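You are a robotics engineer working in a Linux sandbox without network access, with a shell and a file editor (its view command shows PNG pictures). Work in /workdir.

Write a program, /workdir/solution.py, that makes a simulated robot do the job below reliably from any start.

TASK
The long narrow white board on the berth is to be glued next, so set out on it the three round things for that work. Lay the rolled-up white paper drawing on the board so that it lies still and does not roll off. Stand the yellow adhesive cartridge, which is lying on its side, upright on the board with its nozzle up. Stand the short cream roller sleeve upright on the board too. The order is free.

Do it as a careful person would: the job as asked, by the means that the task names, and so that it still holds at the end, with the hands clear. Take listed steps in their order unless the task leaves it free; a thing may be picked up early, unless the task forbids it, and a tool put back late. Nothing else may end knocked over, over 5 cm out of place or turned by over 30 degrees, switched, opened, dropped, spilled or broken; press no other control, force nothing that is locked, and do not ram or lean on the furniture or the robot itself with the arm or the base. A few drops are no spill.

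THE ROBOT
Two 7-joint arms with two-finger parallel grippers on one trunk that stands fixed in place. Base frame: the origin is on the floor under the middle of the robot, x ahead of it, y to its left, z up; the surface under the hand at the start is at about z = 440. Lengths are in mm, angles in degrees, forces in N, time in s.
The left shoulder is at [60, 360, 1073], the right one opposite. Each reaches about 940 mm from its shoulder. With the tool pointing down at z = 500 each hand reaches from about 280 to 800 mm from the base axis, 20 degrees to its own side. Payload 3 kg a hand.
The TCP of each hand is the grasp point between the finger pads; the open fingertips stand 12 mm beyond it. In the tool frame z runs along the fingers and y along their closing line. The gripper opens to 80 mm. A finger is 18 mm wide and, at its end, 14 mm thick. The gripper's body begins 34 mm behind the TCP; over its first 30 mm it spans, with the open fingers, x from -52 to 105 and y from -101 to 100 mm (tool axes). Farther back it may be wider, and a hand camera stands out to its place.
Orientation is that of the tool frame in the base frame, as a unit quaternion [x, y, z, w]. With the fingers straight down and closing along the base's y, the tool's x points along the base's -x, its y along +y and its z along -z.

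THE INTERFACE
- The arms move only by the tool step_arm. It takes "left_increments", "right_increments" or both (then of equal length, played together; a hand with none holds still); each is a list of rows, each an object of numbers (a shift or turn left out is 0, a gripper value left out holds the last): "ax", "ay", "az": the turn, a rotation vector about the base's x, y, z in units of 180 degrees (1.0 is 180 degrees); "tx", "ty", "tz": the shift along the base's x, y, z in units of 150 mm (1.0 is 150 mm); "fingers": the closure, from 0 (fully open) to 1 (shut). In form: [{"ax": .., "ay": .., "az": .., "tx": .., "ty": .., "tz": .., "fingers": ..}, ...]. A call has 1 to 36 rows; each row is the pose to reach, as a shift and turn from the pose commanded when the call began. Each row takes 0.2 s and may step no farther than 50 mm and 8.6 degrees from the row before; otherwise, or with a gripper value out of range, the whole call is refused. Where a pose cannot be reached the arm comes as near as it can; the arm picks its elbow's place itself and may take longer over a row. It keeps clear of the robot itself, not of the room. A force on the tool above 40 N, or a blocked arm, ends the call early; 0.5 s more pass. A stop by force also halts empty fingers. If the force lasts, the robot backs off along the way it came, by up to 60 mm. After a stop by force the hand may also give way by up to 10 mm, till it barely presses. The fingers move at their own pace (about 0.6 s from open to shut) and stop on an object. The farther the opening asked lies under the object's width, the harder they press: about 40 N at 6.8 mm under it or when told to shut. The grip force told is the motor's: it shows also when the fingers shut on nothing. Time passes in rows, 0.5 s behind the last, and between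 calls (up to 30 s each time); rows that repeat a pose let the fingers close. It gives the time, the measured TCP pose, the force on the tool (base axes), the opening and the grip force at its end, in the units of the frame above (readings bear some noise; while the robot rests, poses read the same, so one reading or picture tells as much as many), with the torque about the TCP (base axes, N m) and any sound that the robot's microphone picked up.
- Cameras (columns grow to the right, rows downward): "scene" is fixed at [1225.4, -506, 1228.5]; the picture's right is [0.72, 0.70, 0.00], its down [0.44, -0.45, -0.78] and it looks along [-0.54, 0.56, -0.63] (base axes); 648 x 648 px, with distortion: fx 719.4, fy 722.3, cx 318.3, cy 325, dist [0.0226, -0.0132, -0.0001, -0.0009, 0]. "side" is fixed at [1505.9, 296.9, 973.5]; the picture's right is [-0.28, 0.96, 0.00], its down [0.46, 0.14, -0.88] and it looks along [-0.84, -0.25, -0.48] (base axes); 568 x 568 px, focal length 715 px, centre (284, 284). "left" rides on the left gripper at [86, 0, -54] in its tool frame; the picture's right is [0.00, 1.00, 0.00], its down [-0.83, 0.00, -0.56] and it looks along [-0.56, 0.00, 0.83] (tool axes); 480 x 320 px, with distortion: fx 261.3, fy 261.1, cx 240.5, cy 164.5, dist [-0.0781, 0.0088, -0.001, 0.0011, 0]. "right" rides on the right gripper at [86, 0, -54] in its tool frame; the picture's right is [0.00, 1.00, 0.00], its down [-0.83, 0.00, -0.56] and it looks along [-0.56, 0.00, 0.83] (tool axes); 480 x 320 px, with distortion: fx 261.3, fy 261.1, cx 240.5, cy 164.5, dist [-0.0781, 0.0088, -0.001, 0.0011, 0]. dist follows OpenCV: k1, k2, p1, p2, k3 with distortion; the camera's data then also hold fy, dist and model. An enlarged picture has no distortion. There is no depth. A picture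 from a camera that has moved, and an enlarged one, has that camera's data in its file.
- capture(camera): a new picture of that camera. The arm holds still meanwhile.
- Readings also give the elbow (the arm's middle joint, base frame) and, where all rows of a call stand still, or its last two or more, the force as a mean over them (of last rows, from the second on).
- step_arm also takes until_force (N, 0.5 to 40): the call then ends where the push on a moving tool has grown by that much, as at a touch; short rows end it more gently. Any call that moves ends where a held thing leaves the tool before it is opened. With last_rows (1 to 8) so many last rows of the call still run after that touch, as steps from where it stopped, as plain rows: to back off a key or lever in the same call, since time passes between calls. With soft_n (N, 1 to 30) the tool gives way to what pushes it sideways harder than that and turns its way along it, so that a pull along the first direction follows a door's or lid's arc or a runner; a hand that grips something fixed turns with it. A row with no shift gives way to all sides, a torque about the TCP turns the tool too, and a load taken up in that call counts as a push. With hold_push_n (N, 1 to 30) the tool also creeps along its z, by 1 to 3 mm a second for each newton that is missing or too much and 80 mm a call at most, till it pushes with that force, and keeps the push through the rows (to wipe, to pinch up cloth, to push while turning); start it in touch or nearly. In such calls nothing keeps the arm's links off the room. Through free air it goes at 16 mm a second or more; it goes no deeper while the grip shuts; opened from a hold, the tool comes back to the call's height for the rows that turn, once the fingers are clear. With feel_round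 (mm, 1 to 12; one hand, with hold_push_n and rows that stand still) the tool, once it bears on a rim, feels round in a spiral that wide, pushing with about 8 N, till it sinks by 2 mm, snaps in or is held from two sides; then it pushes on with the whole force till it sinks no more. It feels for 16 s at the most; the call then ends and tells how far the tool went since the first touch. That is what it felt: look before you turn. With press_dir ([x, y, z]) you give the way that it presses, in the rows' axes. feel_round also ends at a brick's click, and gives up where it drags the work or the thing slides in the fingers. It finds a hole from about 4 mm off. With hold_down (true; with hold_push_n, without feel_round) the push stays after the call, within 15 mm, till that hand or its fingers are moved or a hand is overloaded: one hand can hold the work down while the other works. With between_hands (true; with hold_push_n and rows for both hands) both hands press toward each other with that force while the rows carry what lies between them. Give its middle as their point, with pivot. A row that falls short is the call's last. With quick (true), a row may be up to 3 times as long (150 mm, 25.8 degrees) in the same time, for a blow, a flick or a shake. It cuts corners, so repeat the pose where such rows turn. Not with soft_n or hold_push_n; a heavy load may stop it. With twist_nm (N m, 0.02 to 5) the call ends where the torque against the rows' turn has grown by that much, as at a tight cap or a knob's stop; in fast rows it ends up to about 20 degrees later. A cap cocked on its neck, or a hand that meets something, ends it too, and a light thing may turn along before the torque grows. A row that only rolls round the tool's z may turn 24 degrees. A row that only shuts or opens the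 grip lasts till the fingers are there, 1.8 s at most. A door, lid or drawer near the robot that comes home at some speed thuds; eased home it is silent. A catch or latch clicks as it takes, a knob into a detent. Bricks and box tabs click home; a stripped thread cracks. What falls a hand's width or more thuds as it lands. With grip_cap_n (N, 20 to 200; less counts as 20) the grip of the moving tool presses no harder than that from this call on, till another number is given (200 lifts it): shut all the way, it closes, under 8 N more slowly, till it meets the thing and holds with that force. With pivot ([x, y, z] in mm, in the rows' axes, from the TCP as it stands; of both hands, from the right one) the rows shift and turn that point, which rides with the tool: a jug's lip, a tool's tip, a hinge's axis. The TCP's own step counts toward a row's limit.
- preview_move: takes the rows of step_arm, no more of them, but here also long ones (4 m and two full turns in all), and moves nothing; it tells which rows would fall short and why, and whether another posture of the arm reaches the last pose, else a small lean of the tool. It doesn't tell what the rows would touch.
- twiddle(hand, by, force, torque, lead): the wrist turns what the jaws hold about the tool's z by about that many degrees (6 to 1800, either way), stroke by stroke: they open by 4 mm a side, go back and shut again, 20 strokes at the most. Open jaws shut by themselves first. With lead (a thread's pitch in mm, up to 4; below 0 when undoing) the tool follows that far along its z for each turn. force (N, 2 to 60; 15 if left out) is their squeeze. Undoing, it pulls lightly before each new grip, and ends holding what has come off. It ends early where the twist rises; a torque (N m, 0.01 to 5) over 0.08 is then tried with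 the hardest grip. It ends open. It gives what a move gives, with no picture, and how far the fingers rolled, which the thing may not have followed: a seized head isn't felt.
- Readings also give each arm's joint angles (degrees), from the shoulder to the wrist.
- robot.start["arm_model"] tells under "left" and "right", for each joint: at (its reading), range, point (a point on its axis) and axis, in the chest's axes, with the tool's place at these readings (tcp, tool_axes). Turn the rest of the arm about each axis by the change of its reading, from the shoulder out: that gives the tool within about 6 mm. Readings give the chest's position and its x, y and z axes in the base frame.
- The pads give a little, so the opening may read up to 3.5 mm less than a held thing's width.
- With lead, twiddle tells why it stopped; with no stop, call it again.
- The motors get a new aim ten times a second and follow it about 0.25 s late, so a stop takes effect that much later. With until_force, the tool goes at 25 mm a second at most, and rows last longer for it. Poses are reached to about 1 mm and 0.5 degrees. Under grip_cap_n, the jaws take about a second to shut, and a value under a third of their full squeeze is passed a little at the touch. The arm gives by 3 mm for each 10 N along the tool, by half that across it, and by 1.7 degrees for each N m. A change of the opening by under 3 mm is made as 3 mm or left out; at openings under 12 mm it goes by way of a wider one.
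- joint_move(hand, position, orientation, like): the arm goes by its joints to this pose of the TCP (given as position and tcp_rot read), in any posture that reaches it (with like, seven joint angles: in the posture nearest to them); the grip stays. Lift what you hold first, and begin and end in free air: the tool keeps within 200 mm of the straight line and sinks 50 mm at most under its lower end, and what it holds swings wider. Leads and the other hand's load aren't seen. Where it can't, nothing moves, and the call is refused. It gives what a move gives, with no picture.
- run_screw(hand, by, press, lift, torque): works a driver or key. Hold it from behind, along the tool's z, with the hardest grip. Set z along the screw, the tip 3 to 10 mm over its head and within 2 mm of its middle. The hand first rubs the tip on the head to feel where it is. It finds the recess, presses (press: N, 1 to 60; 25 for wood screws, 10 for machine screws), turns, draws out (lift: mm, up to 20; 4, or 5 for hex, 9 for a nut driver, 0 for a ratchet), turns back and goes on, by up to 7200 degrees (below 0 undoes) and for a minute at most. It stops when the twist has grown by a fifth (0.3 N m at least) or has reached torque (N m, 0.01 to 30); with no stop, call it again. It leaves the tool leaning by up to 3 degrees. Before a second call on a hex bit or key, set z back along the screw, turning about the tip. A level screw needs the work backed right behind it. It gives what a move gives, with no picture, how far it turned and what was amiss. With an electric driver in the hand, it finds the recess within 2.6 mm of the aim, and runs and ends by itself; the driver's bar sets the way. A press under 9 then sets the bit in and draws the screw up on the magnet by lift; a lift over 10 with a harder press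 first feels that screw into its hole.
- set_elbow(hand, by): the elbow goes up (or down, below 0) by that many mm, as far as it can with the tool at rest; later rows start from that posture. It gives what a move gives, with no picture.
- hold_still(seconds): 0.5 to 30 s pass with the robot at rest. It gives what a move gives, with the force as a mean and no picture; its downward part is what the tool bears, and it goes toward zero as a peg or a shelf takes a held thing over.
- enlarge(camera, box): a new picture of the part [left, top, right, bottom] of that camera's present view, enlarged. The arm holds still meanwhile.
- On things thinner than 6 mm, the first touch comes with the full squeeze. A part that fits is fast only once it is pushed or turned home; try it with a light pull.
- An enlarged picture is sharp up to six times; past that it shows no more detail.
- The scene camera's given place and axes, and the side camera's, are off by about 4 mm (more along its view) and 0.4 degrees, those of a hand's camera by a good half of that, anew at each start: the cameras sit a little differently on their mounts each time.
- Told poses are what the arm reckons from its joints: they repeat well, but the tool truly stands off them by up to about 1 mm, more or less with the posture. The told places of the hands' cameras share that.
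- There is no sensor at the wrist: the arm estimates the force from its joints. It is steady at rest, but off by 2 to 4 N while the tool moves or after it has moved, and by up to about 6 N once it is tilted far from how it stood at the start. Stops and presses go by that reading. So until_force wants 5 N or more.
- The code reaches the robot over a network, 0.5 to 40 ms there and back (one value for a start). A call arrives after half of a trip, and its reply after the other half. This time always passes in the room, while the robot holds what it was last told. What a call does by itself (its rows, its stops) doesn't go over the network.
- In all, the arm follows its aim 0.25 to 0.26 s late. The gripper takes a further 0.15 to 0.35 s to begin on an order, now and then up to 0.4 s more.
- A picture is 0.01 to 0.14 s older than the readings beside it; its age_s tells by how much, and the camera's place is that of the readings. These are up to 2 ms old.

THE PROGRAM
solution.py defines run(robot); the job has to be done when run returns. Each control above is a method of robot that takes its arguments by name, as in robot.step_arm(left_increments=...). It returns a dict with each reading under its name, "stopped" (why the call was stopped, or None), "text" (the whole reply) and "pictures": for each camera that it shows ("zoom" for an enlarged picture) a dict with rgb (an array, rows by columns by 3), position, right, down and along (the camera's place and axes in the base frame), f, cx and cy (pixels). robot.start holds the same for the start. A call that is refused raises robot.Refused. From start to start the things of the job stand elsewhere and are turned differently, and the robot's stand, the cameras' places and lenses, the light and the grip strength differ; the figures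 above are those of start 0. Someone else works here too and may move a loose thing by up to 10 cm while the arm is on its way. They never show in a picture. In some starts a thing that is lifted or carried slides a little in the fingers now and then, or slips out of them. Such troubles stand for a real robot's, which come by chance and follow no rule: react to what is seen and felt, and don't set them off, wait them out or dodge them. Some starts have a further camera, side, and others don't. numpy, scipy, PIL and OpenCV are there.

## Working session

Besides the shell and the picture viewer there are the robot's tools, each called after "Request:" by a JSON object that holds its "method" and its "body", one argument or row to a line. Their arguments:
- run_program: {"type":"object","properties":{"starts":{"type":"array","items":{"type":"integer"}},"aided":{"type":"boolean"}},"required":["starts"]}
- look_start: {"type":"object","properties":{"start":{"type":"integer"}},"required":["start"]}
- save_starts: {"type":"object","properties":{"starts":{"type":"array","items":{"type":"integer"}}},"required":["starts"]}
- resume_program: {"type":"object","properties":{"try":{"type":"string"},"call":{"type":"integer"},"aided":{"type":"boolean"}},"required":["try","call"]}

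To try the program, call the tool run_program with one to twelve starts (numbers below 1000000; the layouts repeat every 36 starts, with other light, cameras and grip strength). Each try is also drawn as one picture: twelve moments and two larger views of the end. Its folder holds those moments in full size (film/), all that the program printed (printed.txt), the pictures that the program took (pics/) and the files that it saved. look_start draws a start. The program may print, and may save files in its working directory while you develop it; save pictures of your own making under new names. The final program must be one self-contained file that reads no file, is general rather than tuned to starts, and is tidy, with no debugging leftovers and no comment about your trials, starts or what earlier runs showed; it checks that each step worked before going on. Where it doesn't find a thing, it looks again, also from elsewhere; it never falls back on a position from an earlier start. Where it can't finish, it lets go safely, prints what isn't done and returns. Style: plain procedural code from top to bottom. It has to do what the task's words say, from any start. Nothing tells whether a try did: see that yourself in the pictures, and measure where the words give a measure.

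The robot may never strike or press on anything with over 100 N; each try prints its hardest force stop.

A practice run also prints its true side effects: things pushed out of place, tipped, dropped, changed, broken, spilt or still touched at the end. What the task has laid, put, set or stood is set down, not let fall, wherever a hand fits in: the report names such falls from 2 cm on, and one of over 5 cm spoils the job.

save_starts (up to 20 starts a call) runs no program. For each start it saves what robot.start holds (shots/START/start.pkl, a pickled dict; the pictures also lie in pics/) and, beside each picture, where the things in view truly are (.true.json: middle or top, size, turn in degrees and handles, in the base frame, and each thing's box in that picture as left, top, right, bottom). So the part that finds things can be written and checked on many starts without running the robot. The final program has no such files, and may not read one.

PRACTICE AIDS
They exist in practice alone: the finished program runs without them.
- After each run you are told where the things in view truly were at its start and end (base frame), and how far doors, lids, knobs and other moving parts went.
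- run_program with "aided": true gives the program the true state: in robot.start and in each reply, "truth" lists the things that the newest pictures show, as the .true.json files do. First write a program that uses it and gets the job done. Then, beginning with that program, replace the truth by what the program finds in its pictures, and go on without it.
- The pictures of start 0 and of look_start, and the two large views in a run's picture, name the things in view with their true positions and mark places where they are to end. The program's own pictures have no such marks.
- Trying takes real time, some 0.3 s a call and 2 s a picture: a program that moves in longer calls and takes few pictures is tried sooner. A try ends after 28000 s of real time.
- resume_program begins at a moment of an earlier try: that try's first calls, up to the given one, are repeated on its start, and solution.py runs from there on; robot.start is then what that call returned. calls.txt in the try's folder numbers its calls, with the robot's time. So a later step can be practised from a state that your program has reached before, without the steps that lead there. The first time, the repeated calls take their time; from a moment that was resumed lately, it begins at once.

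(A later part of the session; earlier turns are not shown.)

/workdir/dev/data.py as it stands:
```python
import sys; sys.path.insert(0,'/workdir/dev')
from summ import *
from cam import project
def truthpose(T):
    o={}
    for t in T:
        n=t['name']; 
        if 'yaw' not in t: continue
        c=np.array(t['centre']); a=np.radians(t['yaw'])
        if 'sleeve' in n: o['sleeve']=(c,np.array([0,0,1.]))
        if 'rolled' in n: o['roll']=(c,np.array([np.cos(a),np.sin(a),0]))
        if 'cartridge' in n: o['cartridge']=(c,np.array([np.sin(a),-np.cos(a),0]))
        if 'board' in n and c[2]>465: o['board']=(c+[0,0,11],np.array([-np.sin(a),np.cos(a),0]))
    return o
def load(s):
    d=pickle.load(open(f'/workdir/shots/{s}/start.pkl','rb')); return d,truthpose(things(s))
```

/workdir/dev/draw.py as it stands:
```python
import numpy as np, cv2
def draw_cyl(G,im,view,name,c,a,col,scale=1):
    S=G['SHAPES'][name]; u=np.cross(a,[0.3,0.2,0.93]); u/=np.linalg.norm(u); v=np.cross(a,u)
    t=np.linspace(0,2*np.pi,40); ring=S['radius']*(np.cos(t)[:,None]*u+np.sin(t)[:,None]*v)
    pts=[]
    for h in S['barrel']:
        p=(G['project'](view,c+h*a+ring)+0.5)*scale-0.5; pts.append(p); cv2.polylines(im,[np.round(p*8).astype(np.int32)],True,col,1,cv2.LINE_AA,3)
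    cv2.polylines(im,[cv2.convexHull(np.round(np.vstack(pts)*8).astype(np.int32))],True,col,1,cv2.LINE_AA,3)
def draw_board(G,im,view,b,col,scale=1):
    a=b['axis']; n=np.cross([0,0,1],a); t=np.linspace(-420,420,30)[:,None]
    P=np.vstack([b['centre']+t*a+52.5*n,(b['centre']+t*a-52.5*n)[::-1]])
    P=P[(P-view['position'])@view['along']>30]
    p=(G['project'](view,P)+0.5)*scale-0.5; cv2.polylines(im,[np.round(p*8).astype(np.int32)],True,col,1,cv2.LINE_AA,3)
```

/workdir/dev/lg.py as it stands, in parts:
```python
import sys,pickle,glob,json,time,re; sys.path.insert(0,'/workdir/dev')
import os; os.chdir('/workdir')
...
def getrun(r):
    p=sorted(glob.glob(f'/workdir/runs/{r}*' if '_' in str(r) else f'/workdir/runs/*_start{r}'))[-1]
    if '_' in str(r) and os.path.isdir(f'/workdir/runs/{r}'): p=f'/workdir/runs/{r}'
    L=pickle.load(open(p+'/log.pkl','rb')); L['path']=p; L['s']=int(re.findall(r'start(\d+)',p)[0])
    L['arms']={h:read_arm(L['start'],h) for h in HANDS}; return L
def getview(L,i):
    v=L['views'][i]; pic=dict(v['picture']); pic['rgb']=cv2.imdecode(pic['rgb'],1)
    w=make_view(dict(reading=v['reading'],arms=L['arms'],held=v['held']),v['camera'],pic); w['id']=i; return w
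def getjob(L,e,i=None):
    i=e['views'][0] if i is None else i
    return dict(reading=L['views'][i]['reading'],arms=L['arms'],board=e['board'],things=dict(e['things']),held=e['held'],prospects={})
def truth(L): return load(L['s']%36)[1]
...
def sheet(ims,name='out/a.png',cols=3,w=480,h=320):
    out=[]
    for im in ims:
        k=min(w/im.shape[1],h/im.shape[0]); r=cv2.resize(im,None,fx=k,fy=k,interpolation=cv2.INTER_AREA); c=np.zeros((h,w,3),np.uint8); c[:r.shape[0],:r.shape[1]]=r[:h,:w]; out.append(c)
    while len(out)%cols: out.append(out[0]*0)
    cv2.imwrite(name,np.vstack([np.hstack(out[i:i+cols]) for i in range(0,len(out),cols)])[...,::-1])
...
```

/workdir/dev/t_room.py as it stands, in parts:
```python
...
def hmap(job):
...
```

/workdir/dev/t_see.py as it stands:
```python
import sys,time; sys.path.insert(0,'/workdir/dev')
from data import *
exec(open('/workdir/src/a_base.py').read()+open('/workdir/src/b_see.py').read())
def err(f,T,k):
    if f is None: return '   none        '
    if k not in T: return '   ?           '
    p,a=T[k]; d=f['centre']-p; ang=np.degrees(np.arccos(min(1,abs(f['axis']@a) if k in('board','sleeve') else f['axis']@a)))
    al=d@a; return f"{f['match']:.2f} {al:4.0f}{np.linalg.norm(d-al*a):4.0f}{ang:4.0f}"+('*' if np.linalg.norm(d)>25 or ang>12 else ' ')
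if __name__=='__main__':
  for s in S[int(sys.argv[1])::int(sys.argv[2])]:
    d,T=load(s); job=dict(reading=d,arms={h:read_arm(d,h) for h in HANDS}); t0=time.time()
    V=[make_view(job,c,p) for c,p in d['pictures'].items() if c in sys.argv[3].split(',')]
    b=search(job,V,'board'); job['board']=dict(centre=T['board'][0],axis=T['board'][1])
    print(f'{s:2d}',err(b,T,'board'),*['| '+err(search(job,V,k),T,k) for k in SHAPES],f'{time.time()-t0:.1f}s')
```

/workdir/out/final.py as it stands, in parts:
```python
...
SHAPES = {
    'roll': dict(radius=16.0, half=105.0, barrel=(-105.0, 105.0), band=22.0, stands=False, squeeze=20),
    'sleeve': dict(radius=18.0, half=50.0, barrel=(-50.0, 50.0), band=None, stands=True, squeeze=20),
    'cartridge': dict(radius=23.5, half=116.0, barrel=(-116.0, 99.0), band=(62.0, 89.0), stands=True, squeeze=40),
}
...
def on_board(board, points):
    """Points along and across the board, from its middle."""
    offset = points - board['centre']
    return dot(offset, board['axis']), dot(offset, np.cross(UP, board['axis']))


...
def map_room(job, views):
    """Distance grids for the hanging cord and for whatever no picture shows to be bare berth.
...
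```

Request:
{"method": "run_program", "body": {
  "starts": [0,7,9,11,13,14,17,32,34,43]
}}

```text
start 0: the program ran to its end; ended at 36 s after 14 calls; force stops 0; side effects: none; picture: runs/009_start0/film.png
truly, at the start (base frame, mm): roller sleeve middle [666.0, -151.0, 490.0], turned 59.0 degrees; lining board middle [650.0, 186.0, 473.0], turned -86.0 degrees; rolled joinery drawing middle [514.0, -199.0, 466.0], turned 145.0 degrees; bonding adhesive cartridge middle [488.0, 20.0, 463.0], turned -108.0 degrees; work light cord middle [585.0, 75.0, 799.0]; lining board middle [670.0, 198.0, 451.0], turned -88.0 degrees; work light plug middle [350.0, -450.0, 482.0], turned 0.0 degrees; oak wedge middle [560.0, 390.0, 454.0], turned -103.0 degrees; parts crate middle [430.0, 445.0, 502.0], turned -87.0 degrees; small clamp middle [298.0, -14.0, 449.0], turned -80.0 degrees; brass hinge middle [560.0, 505.0, 447.0], turned -79.0 degrees; oak wedge middle [390.0, 390.0, 454.0], turned -99.0 degrees; dust cloth middle [750.0, -501.0, 441.0], its own corners [[616.0, -297.0, 441.0], [578.0, -658.0, 441.0], [876.0, -698.0, 441.0], [913.0, -337.0, 442.0]], 100% lying open; bronze union middle [590.0, 555.0, 469.0], turned -90.0 degrees; door catch middle [475.0, 505.0, 455.0], turned -99.0 degrees
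truly, at the end (base frame, mm): roller sleeve middle [666.0, -151.0, 490.0], turned 59.0 degrees; lining board middle [650.0, 186.0, 473.0], turned -86.0 degrees; rolled joinery drawing middle [507.0, -196.0, 469.0], turned 145.0 degrees; bonding adhesive cartridge middle [488.0, 20.0, 463.0], turned -108.0 degrees; work light cord middle [557.0, 74.0, 796.0]; small clamp middle [298.0, -14.0, 449.0], turned -80.0 degrees; work light plug middle [350.0, -450.0, 482.0], turned 0.0 degrees

start 7: the program ran to its end; ended at 37 s after 15 calls; force stops 0; side effects: none; picture: runs/009_start7/film.png
truly, at the start (base frame, mm): roller sleeve middle [719.0, -249.0, 490.0], turned -172.0 degrees; lining board middle [700.0, 136.0, 473.0], turned -86.0 degrees; rolled joinery drawing middle [511.0, -243.0, 456.0], turned 113.0 degrees; bonding adhesive cartridge middle [538.0, -30.0, 463.0], turned -108.0 degrees; work light cord middle [609.0, 36.0, 796.0]; oak wedge middle [610.0, 340.0, 454.0], turned -103.0 degrees; brass tee middle [533.0, 339.0, 459.0], turned -95.0 degrees; work light plug middle [400.0, -500.0, 482.0], turned 0.0 degrees; parts crate middle [480.0, 395.0, 502.0], turned -87.0 degrees; brass hinge middle [610.0, 455.0, 447.0], turned -79.0 degrees; door catch middle [525.0, 455.0, 455.0], turned -99.0 degrees; oak wedge middle [440.0, 340.0, 454.0], turned -99.0 degrees; lining board middle [720.0, 148.0, 451.0], turned -88.0 degrees; bronze union middle [640.0, 505.0, 469.0], turned -90.0 degrees; deck cleat middle [440.0, 455.0, 460.0], turned -87.0 degrees; brass elbow middle [360.0, 335.0, 460.0], turned -89.0 degrees
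truly, at the end (base frame, mm): roller sleeve middle [719.0, -249.0, 490.0], turned -172.0 degrees; lining board middle [700.0, 136.0, 473.0], turned -86.0 degrees; rolled joinery drawing middle [511.0, -243.0, 456.0], turned 113.0 degrees; bonding adhesive cartridge middle [538.0, -30.0, 463.0], turned -108.0 degrees; work light cord middle [597.0, 35.0, 795.0]; small clamp middle [348.0, -64.0, 449.0], turned -80.0 degrees; work light plug middle [400.0, -500.0, 482.0], turned 0.0 degrees

start 9: the program ran to its end; ended at 33 s after 14 calls; force stops 0; side effects: none; picture: runs/009_start9/film.png
truly, at the start (base frame, mm): roller sleeve middle [735.0, -238.0, 490.0], turned -172.0 degrees; lining board middle [700.0, 136.0, 473.0], turned -86.0 degrees; rolled joinery drawing middle [260.0, -338.0, 456.0], turned 90.0 degrees; bonding adhesive cartridge middle [538.0, -30.0, 463.0], turned -108.0 degrees; work light cord middle [626.0, 25.0, 796.0]; lining board middle [720.0, 148.0, 451.0], turned -88.0 degrees; oak wedge middle [610.0, 340.0, 454.0], turned -103.0 degrees; parts crate middle [480.0, 395.0, 502.0], turned -87.0 degrees; oak wedge middle [440.0, 340.0, 454.0], turned -99.0 degrees; brass hinge middle [610.0, 455.0, 447.0], turned -79.0 degrees; door catch middle [525.0, 455.0, 455.0], turned -99.0 degrees; work light plug middle [400.0, -500.0, 482.0], turned 0.0 degrees; deck cleat middle [440.0, 455.0, 460.0], turned -87.0 degrees; small clamp middle [348.0, -64.0, 449.0], turned -80.0 degrees
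truly, at the end (base frame, mm): roller sleeve middle [735.0, -238.0, 490.0], turned -172.0 degrees; lining board middle [700.0, 136.0, 473.0], turned -86.0 degrees; rolled joinery drawing middle [260.0, -338.0, 456.0], turned 90.0 degrees; bonding adhesive cartridge middle [538.0, -30.0, 463.0], turned -108.0 degrees; work light cord middle [601.0, 30.0, 794.0]; small clamp middle [348.0, -64.0, 449.0], turned -80.0 degrees

start 11: the program ran to its end; ended at 33 s after 14 calls; force stops 0; side effects: none; picture: runs/009_start11/film.png
truly, at the start (base frame, mm): roller sleeve middle [718.0, -101.0, 490.0], turned 22.0 degrees; lining board middle [700.0, 136.0, 473.0], turned -86.0 degrees; rolled joinery drawing middle [433.0, -281.0, 456.0], turned -70.0 degrees; bonding adhesive cartridge middle [538.0, -30.0, 463.0], turned -108.0 degrees; work light cord middle [619.0, 36.0, 795.0]; lining board middle [720.0, 148.0, 451.0], turned -87.0 degrees; oak wedge middle [610.0, 340.0, 454.0], turned -103.0 degrees; brass tee middle [533.0, 339.0, 459.0], turned -95.0 degrees; parts crate middle [480.0, 395.0, 502.0], turned -87.0 degrees; brass hinge middle [610.0, 455.0, 447.0], turned -79.0 degrees; door catch middle [525.0, 455.0, 455.0], turned -99.0 degrees; bronze union middle [640.0, 505.0, 469.0], turned -90.0 degrees; small clamp middle [348.0, -64.0, 449.0], turned -80.0 degrees
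truly, at the end (base frame, mm): roller sleeve middle [718.0, -101.0, 490.0], turned 22.0 degrees; lining board middle [700.0, 136.0, 473.0], turned -86.0 degrees; rolled joinery drawing middle [433.0, -281.0, 456.0], turned -70.0 degrees; bonding adhesive cartridge middle [538.0, -30.0, 463.0], turned -108.0 degrees; work light cord middle [599.0, 36.0, 793.0]; small clamp middle [348.0, -64.0, 449.0], turned -80.0 degrees; lining board middle [720.0, 148.0, 451.0], turned -87.0 degrees

start 13: the program ran to its end; ended at 31 s after 13 calls; force stops 0; side effects: none; picture: runs/009_start13/film.png
truly, at the start (base frame, mm): roller sleeve middle [525.0, 511.0, 490.0], turned -34.0 degrees; lining board middle [399.0, 591.0, 473.0], turned -41.0 degrees; rolled joinery drawing middle [467.0, 27.0, 456.0], turned 128.0 degrees; bonding adhesive cartridge middle [402.0, 359.0, 463.0], turned -63.0 degrees; work light cord middle [414.0, 447.0, 795.0]; work light plug middle [636.0, -71.0, 482.0], turned 45.0 degrees; lining board middle [404.0, 614.0, 451.0], turned -42.0 degrees; small clamp middle [291.0, 201.0, 449.0], turned -35.0 degrees; dust cloth middle [955.0, 176.0, 441.0], its own corners [[716.0, 225.0, 441.0], [945.0, -56.0, 441.0], [1183.0, 126.0, 441.0], [955.0, 408.0, 442.0]], 100% lying open
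truly, at the end (base frame, mm): roller sleeve middle [525.0, 511.0, 490.0], turned -34.0 degrees; lining board middle [399.0, 591.0, 473.0], turned -41.0 degrees; rolled joinery drawing middle [467.0, 27.0, 456.0], turned 128.0 degrees; bonding adhesive cartridge middle [402.0, 359.0, 463.0], turned -63.0 degrees; work light cord middle [414.0, 447.0, 795.0]; small clamp middle [291.0, 201.0, 449.0], turned -35.0 degrees; lining board middle [404.0, 614.0, 451.0], turned -42.0 degrees; trim batten middle [58.0, 313.0, 449.0], turned -45.0 degrees

start 14: the program ran to its end; ended at 32 s after 14 calls; force stops 0; side effects: none; picture: runs/009_start14/film.png
truly, at the start (base frame, mm): roller sleeve middle [711.0, -65.0, 490.0], turned -164.0 degrees; lining board middle [700.0, 186.0, 473.0], turned -86.0 degrees; rolled joinery drawing middle [540.0, -162.0, 456.0], turned 55.0 degrees; bonding adhesive cartridge middle [538.0, 20.0, 463.0], turned -108.0 degrees; work light cord middle [609.0, 73.0, 795.0]; brass tee middle [533.0, 389.0, 459.0], turned -95.0 degrees; parts crate middle [480.0, 445.0, 502.0], turned -87.0 degrees; oak wedge middle [440.0, 390.0, 454.0], turned -99.0 degrees; brass elbow middle [360.0, 385.0, 460.0], turned -89.0 degrees; oak wedge middle [610.0, 390.0, 454.0], turned -103.0 degrees; deck cleat middle [440.0, 505.0, 460.0], turned -87.0 degrees; door catch middle [525.0, 505.0, 455.0], turned -99.0 degrees; lining board middle [720.0, 198.0, 451.0], turned -88.0 degrees; trim batten middle [262.0, 230.0, 449.0], turned -90.0 degrees; brass hinge middle [610.0, 505.0, 447.0], turned -79.0 degrees; brass hinge middle [355.0, 505.0, 447.0], turned -102.0 degrees
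truly, at the end (base frame, mm): roller sleeve middle [711.0, -65.0, 490.0], turned -164.0 degrees; lining board middle [700.0, 186.0, 473.0], turned -86.0 degrees; rolled joinery drawing middle [540.0, -162.0, 456.0], turned 55.0 degrees; bonding adhesive cartridge middle [538.0, 20.0, 463.0], turned -108.0 degrees; work light cord middle [609.0, 73.0, 795.0]; small clamp middle [348.0, -14.0, 449.0], turned -80.0 degrees

start 17: the program ran to its end; ended at 34 s after 14 calls; force stops 0; side effects: none; picture: runs/009_start17/film.png
truly, at the start (base frame, mm): roller sleeve middle [677.0, 59.0, 490.0], turned 26.0 degrees; lining board middle [650.0, 186.0, 473.0], turned -86.0 degrees; rolled joinery drawing middle [510.0, -143.0, 464.0], turned 31.0 degrees; bonding adhesive cartridge middle [488.0, 20.0, 463.0], turned -108.0 degrees; work light cord middle [557.0, 75.0, 795.0]; oak wedge middle [560.0, 390.0, 454.0], turned -103.0 degrees; brass tee middle [483.0, 389.0, 459.0], turned -95.0 degrees; parts crate middle [430.0, 445.0, 502.0], turned -87.0 degrees; brass hinge middle [560.0, 505.0, 447.0], turned -79.0 degrees; bronze union middle [590.0, 555.0, 469.0], turned -90.0 degrees; door catch middle [475.0, 505.0, 455.0], turned -99.0 degrees; oak wedge middle [390.0, 390.0, 454.0], turned -99.0 degrees; lining board middle [670.0, 198.0, 451.0], turned -88.0 degrees; deck cleat middle [390.0, 505.0, 460.0], turned -87.0 degrees; brass elbow middle [310.0, 385.0, 460.0], turned -89.0 degrees; drawing sheet middle [900.0, -40.0, 440.0], its own corners [[818.0, 122.0, 440.0], [720.0, -63.0, 440.0], [982.0, -203.0, 440.0], [1080.0, -17.0, 440.0]], 100% lying open
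truly, at the end (base frame, mm): roller sleeve middle [677.0, 59.0, 490.0], turned 26.0 degrees; lining board middle [650.0, 186.0, 473.0], turned -86.0 degrees; rolled joinery drawing middle [509.0, -143.0, 463.0], turned 30.0 degrees; bonding adhesive cartridge middle [488.0, 20.0, 463.0], turned -108.0 degrees; work light cord middle [553.0, 78.0, 794.0]; small clamp middle [298.0, -14.0, 449.0], turned -80.0 degrees; lining board middle [670.0, 198.0, 451.0], turned -88.0 degrees

start 32: the program ran to its end; ended at 35 s after 14 calls; force stops 0; side effects: none; picture: runs/009_start32/film.png
truly, at the start (base frame, mm): roller sleeve middle [706.0, -283.0, 490.0], turned 107.0 degrees; lining board middle [650.0, 136.0, 473.0], turned -86.0 degrees; rolled joinery drawing middle [345.0, -235.0, 456.0], turned -27.0 degrees; bonding adhesive cartridge middle [488.0, -30.0, 463.0], turned -108.0 degrees; work light cord middle [577.0, 49.0, 798.0]; lining board middle [670.0, 148.0, 451.0], turned -87.0 degrees; oak wedge middle [560.0, 340.0, 454.0], turned -103.0 degrees; brass tee middle [483.0, 339.0, 459.0], turned -95.0 degrees; parts crate middle [430.0, 395.0, 502.0], turned -87.0 degrees; brass hinge middle [560.0, 455.0, 447.0], turned -79.0 degrees; bronze union middle [590.0, 505.0, 469.0], turned -90.0 degrees; work light plug middle [350.0, -500.0, 482.0], turned 0.0 degrees
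truly, at the end (base frame, mm): roller sleeve middle [706.0, -283.0, 490.0], turned 107.0 degrees; lining board middle [650.0, 136.0, 473.0], turned -86.0 degrees; rolled joinery drawing middle [345.0, -235.0, 456.0], turned -27.0 degrees; bonding adhesive cartridge middle [488.0, -30.0, 463.0], turned -108.0 degrees; work light cord middle [547.0, 42.0, 793.0]; small clamp middle [298.0, -64.0, 449.0], turned -80.0 degrees

start 34: the program ran to its end; ended at 36 s after 14 calls; force stops 0; side effects: none; picture: runs/009_start34/film.png
truly, at the start (base frame, mm): roller sleeve middle [662.0, -183.0, 490.0], turned -21.0 degrees; lining board middle [650.0, 136.0, 473.0], turned -86.0 degrees; rolled joinery drawing middle [313.0, -322.0, 456.0], turned 29.0 degrees; bonding adhesive cartridge middle [488.0, -30.0, 463.0], turned -108.0 degrees; work light cord middle [580.0, 45.0, 797.0]; lining board middle [670.0, 148.0, 451.0], turned -88.0 degrees; oak wedge middle [560.0, 340.0, 454.0], turned -103.0 degrees; brass tee middle [483.0, 339.0, 459.0], turned -95.0 degrees; parts crate middle [430.0, 395.0, 502.0], turned -87.0 degrees; brass hinge middle [560.0, 455.0, 447.0], turned -79.0 degrees; bronze union middle [590.0, 505.0, 469.0], turned -90.0 degrees; work light plug middle [350.0, -500.0, 482.0], turned 0.0 degrees; oak wedge middle [390.0, 340.0, 454.0], turned -99.0 degrees; door catch middle [475.0, 455.0, 455.0], turned -99.0 degrees; deck cleat middle [390.0, 455.0, 460.0], turned -87.0 degrees; brass elbow middle [310.0, 335.0, 460.0], turned -89.0 degrees
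truly, at the end (base frame, mm): roller sleeve middle [662.0, -183.0, 490.0], turned -21.0 degrees; lining board middle [650.0, 136.0, 473.0], turned -86.0 degrees; rolled joinery drawing middle [313.0, -322.0, 456.0], turned 29.0 degrees; bonding adhesive cartridge middle [488.0, -30.0, 463.0], turned -108.0 degrees; work light cord middle [547.0, 42.0, 793.0]; small clamp middle [298.0, -64.0, 449.0], turned -80.0 degrees

start 43: the program ran to its end; ended at 33 s after 14 calls; force stops 0; side effects: none; picture: runs/009_start43/film.png
truly, at the start (base frame, mm): roller sleeve middle [719.0, -249.0, 490.0], turned -172.0 degrees; lining board middle [700.0, 136.0, 473.0], turned -86.0 degrees; rolled joinery drawing middle [512.0, -241.0, 456.0], turned 114.0 degrees; bonding adhesive cartridge middle [538.0, -30.0, 463.0], turned -108.0 degrees; work light cord middle [608.0, 49.0, 797.0]; oak wedge middle [610.0, 340.0, 454.0], turned -103.0 degrees; brass tee middle [533.0, 339.0, 459.0], turned -95.0 degrees; lining board middle [720.0, 148.0, 451.0], turned -88.0 degrees; parts crate middle [480.0, 395.0, 502.0], turned -87.0 degrees; oak wedge middle [440.0, 340.0, 454.0], turned -99.0 degrees; brass hinge middle [610.0, 455.0, 447.0], turned -79.0 degrees; door catch middle [525.0, 455.0, 455.0], turned -99.0 degrees; bronze union middle [640.0, 505.0, 469.0], turned -90.0 degrees; deck cleat middle [440.0, 455.0, 460.0], turned -87.0 degrees; small clamp middle [348.0, -64.0, 449.0], turned -80.0 degrees; brass hinge middle [355.0, 455.0, 447.0], turned -102.0 degrees
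truly, at the end (base frame, mm): roller sleeve middle [719.0, -249.0, 490.0], turned -172.0 degrees; lining board middle [700.0, 136.0, 473.0], turned -86.0 degrees; rolled joinery drawing middle [512.0, -240.0, 456.0], turned 115.0 degrees; bonding adhesive cartridge middle [537.0, -32.0, 464.0], turned -108.0 degrees; work light cord middle [596.0, 40.0, 794.0]; small clamp middle [348.0, -64.0, 449.0], turned -80.0 degrees; work light plug middle [400.0, -500.0, 482.0], turned 0.0 degrees
```

```bash
cd /workdir && grep -h '^cap' runs/009_*/printed.txt | paste - - && cat > dev/t_survey.py <<'EOF'
import sys; sys.path.insert(0,'/workdir/dev')
from lg import *
from t_see import err
import t_room
ims=[]
for p in sorted(glob.glob('runs/'+sys.argv[1]+'_*'),key=lambda p:int(p.split('start')[1])):
    L=getrun(os.path.basename(p)); T=truth(L); st=[e for e in L['events'] if e['kind']=='stock']
    for e in st[:2]:
        c=e['cord']; cs='none'
        if c is not None and len(c):
            b=dict(centre=T['board'][0],axis=T['board'][1]); al,ac=on_board(b,c); o=np.argsort(ac)
            cs=' '.join('%4.0f/%3.0f'%(np.interp(y,ac[o],al[o]),np.interp(y,ac[o],c[o,2])) for y in (-150,0,100))
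        print(f"{L['s']:3d}",err(e['board'],T,'board'),*['| '+err(e['things'].get(k),T,k) for k in SHAPES],cs)
    e=st[-1]; job=getjob(L,e); map_room(job,[getview(L,i) for i in e['views']]); im=t_room.hmap(job); cv2.putText(im,str(L['s']),(5,20),0,0.6,(0,0,0),2); ims.append(im)
sheet(ims,cols=3,w=480,h=292)
EOF
python3 dev/t_survey.py 009
```

```text
cap 40 30.5 0.0	cap 200 30.9 0.0
cap 40 25.4 0.0	cap 200 25.2 0.0
cap 40 24.4 0.0	cap 200 24.1 0.0
cap 40 21.1 0.0	cap 200 21.2 0.0
cap 40 32.1 0.0	cap 200 32.3 0.0
cap 40 0.1 0.0	cap 200 0.0 0.0
cap 40 25.8 0.0	cap 200 25.9 0.0
cap 40 34.1 0.0	cap 200 34.3 0.0
cap 40 30.1 0.0	cap 200 30.0 0.0
cap 40 18.2 0.0	cap 200 18.7 0.0
  0 0.61   -7   4   0  | 0.61   10   4   5  | 0.79    0   1   0  | 0.74   -0   2   0   -29/471   -7/627    8/847
  0 0.68   -3   0   0  | 0.71   12   6   3  | 0.79    0   3   0  | 0.76   -1   2   0   -47/465  -56/607  -63/808
  7 0.67    1   0   0  | 0.68    5   9   5  | 0.72    0   6   0  | 0.76   -5   1   0   -62/463  -60/584  -59/747
  7 0.69    1   0   0  | 0.68   -3   1   0  | 0.79    0   4   0  | 0.77   -5   1   0   -62/459  -68/584  -72/764
  9 0.71   -3   2   0  | 0.71   -2   6   3  | 0.81    0   4   0  | 0.78   -0   4   1   -40/517   -1/677   25/852
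  9 0.73   -3   2   0  | 0.71   -2   6   3  | 0.84    0   5   0  | 0.79   -0   4   1   -66/466  -78/600  -85/781
 11 0.64    1   2   0  | 0.69   -2   5   3  | 0.86    0   3   0  | 0.77    0   3   1   -54/466  -44/594  -37/764
 11 0.69   -0   1   0  | 0.74    2   1   1  | 0.84    0   3   0  | 0.76   -1   2   1   -60/760   -1/1054    7/1104
 13 0.74   -0   2   0  | 0.74    0   3   2  | 0.88    0   1   0  | 0.82   -1   5   2   -42/475  -49/604  -53/765
 13 0.71   -2   1   0  | 0.75   -0   2   2  | 0.88    0   1   0  | 0.84   -2   4   2   -42/475  -49/602  -53/758
 14 0.67    1   1   0  | 0.73   -2   4   2  | 0.81    0   1   0  | 0.74   -3   1   0   -38/469  -57/610  -69/801
 14 0.71    2   1   0  | 0.71    2   4   2  | 0.76    0   5   0  | 0.78   -2   1   0   -42/469  -56/611  -66/804
 17 0.58   -2   2   0  | 0.72    1   4   6  | 0.63    0   5   0  | 0.70   -3   4   1   -57/451  -55/601  -54/876
 17 0.59   -1   2   0  | 0.73    1   4   6  | 0.62    0   6   0  | 0.75   -3   4   2   -63/457  -61/603  -60/839
 32 0.56   -4   2   0  | 0.72   -2   3   1  | 0.80    0   3   0  | 0.74    1   1   1   -63/471  -46/598  -35/759
 32 0.64  -18   2   0  | 0.75   -1   2   1  | 0.84    0   3   0  | 0.74   -1   1   0   -67/453  -76/566  -83/738
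 34 0.60   17   0   0  | 0.72   -0   1   0  | 0.87    0   2   0  | 0.79   -1   1   0   -49/470  -17/585    5/727
 34 0.65    0   0   0  | 0.73   -0   1   0  | 0.89    0   3   0  | 0.74   -4   1   0   -57/448  -65/557  -70/741
 43 0.62   12   0   0  | 0.65    1   0   2  | 0.74    0   2   0  | 0.70   -0   4   0   -52/447  -59/563  -64/769
 43 0.66   -3   0   0  | 0.67    2   2   2  | 0.77    0   2   0  | 0.71    1   3   0   -54/444  -60/553  -65/777
```

View /workdir/out/a.png

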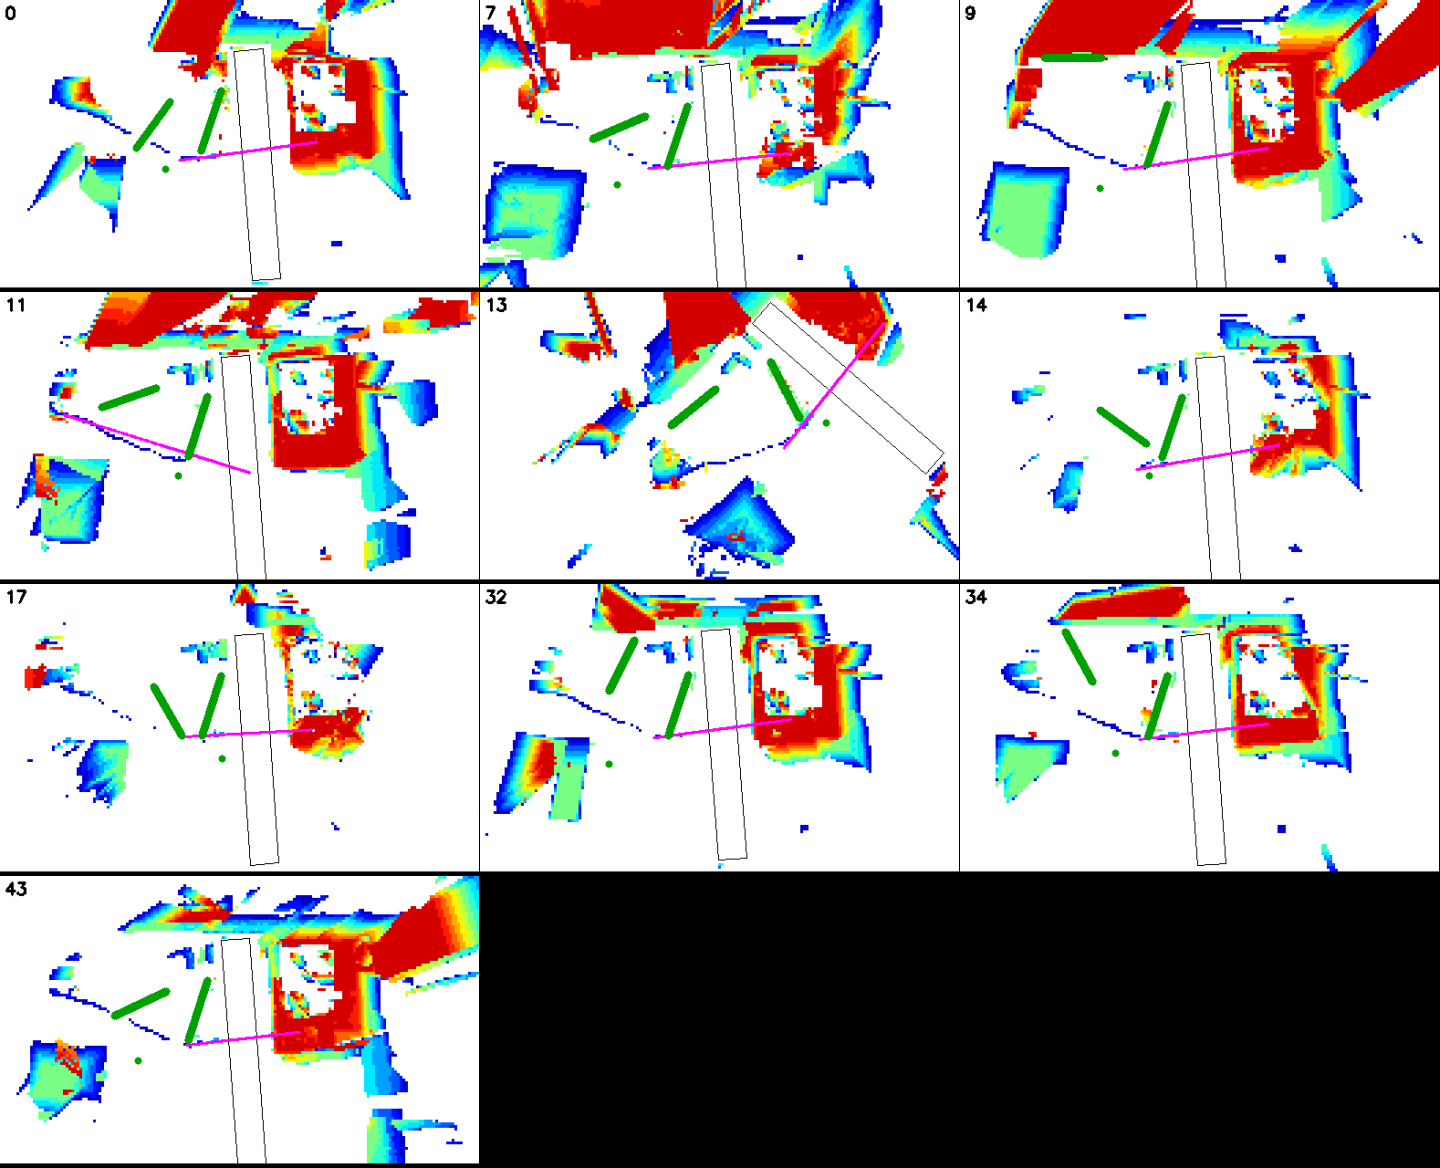

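```bash
cd /workdir && python3 dev/lg.py 43:3,4,5,6,7,2 32:3,4,5,6,7,2
```

```text
(no output)
```

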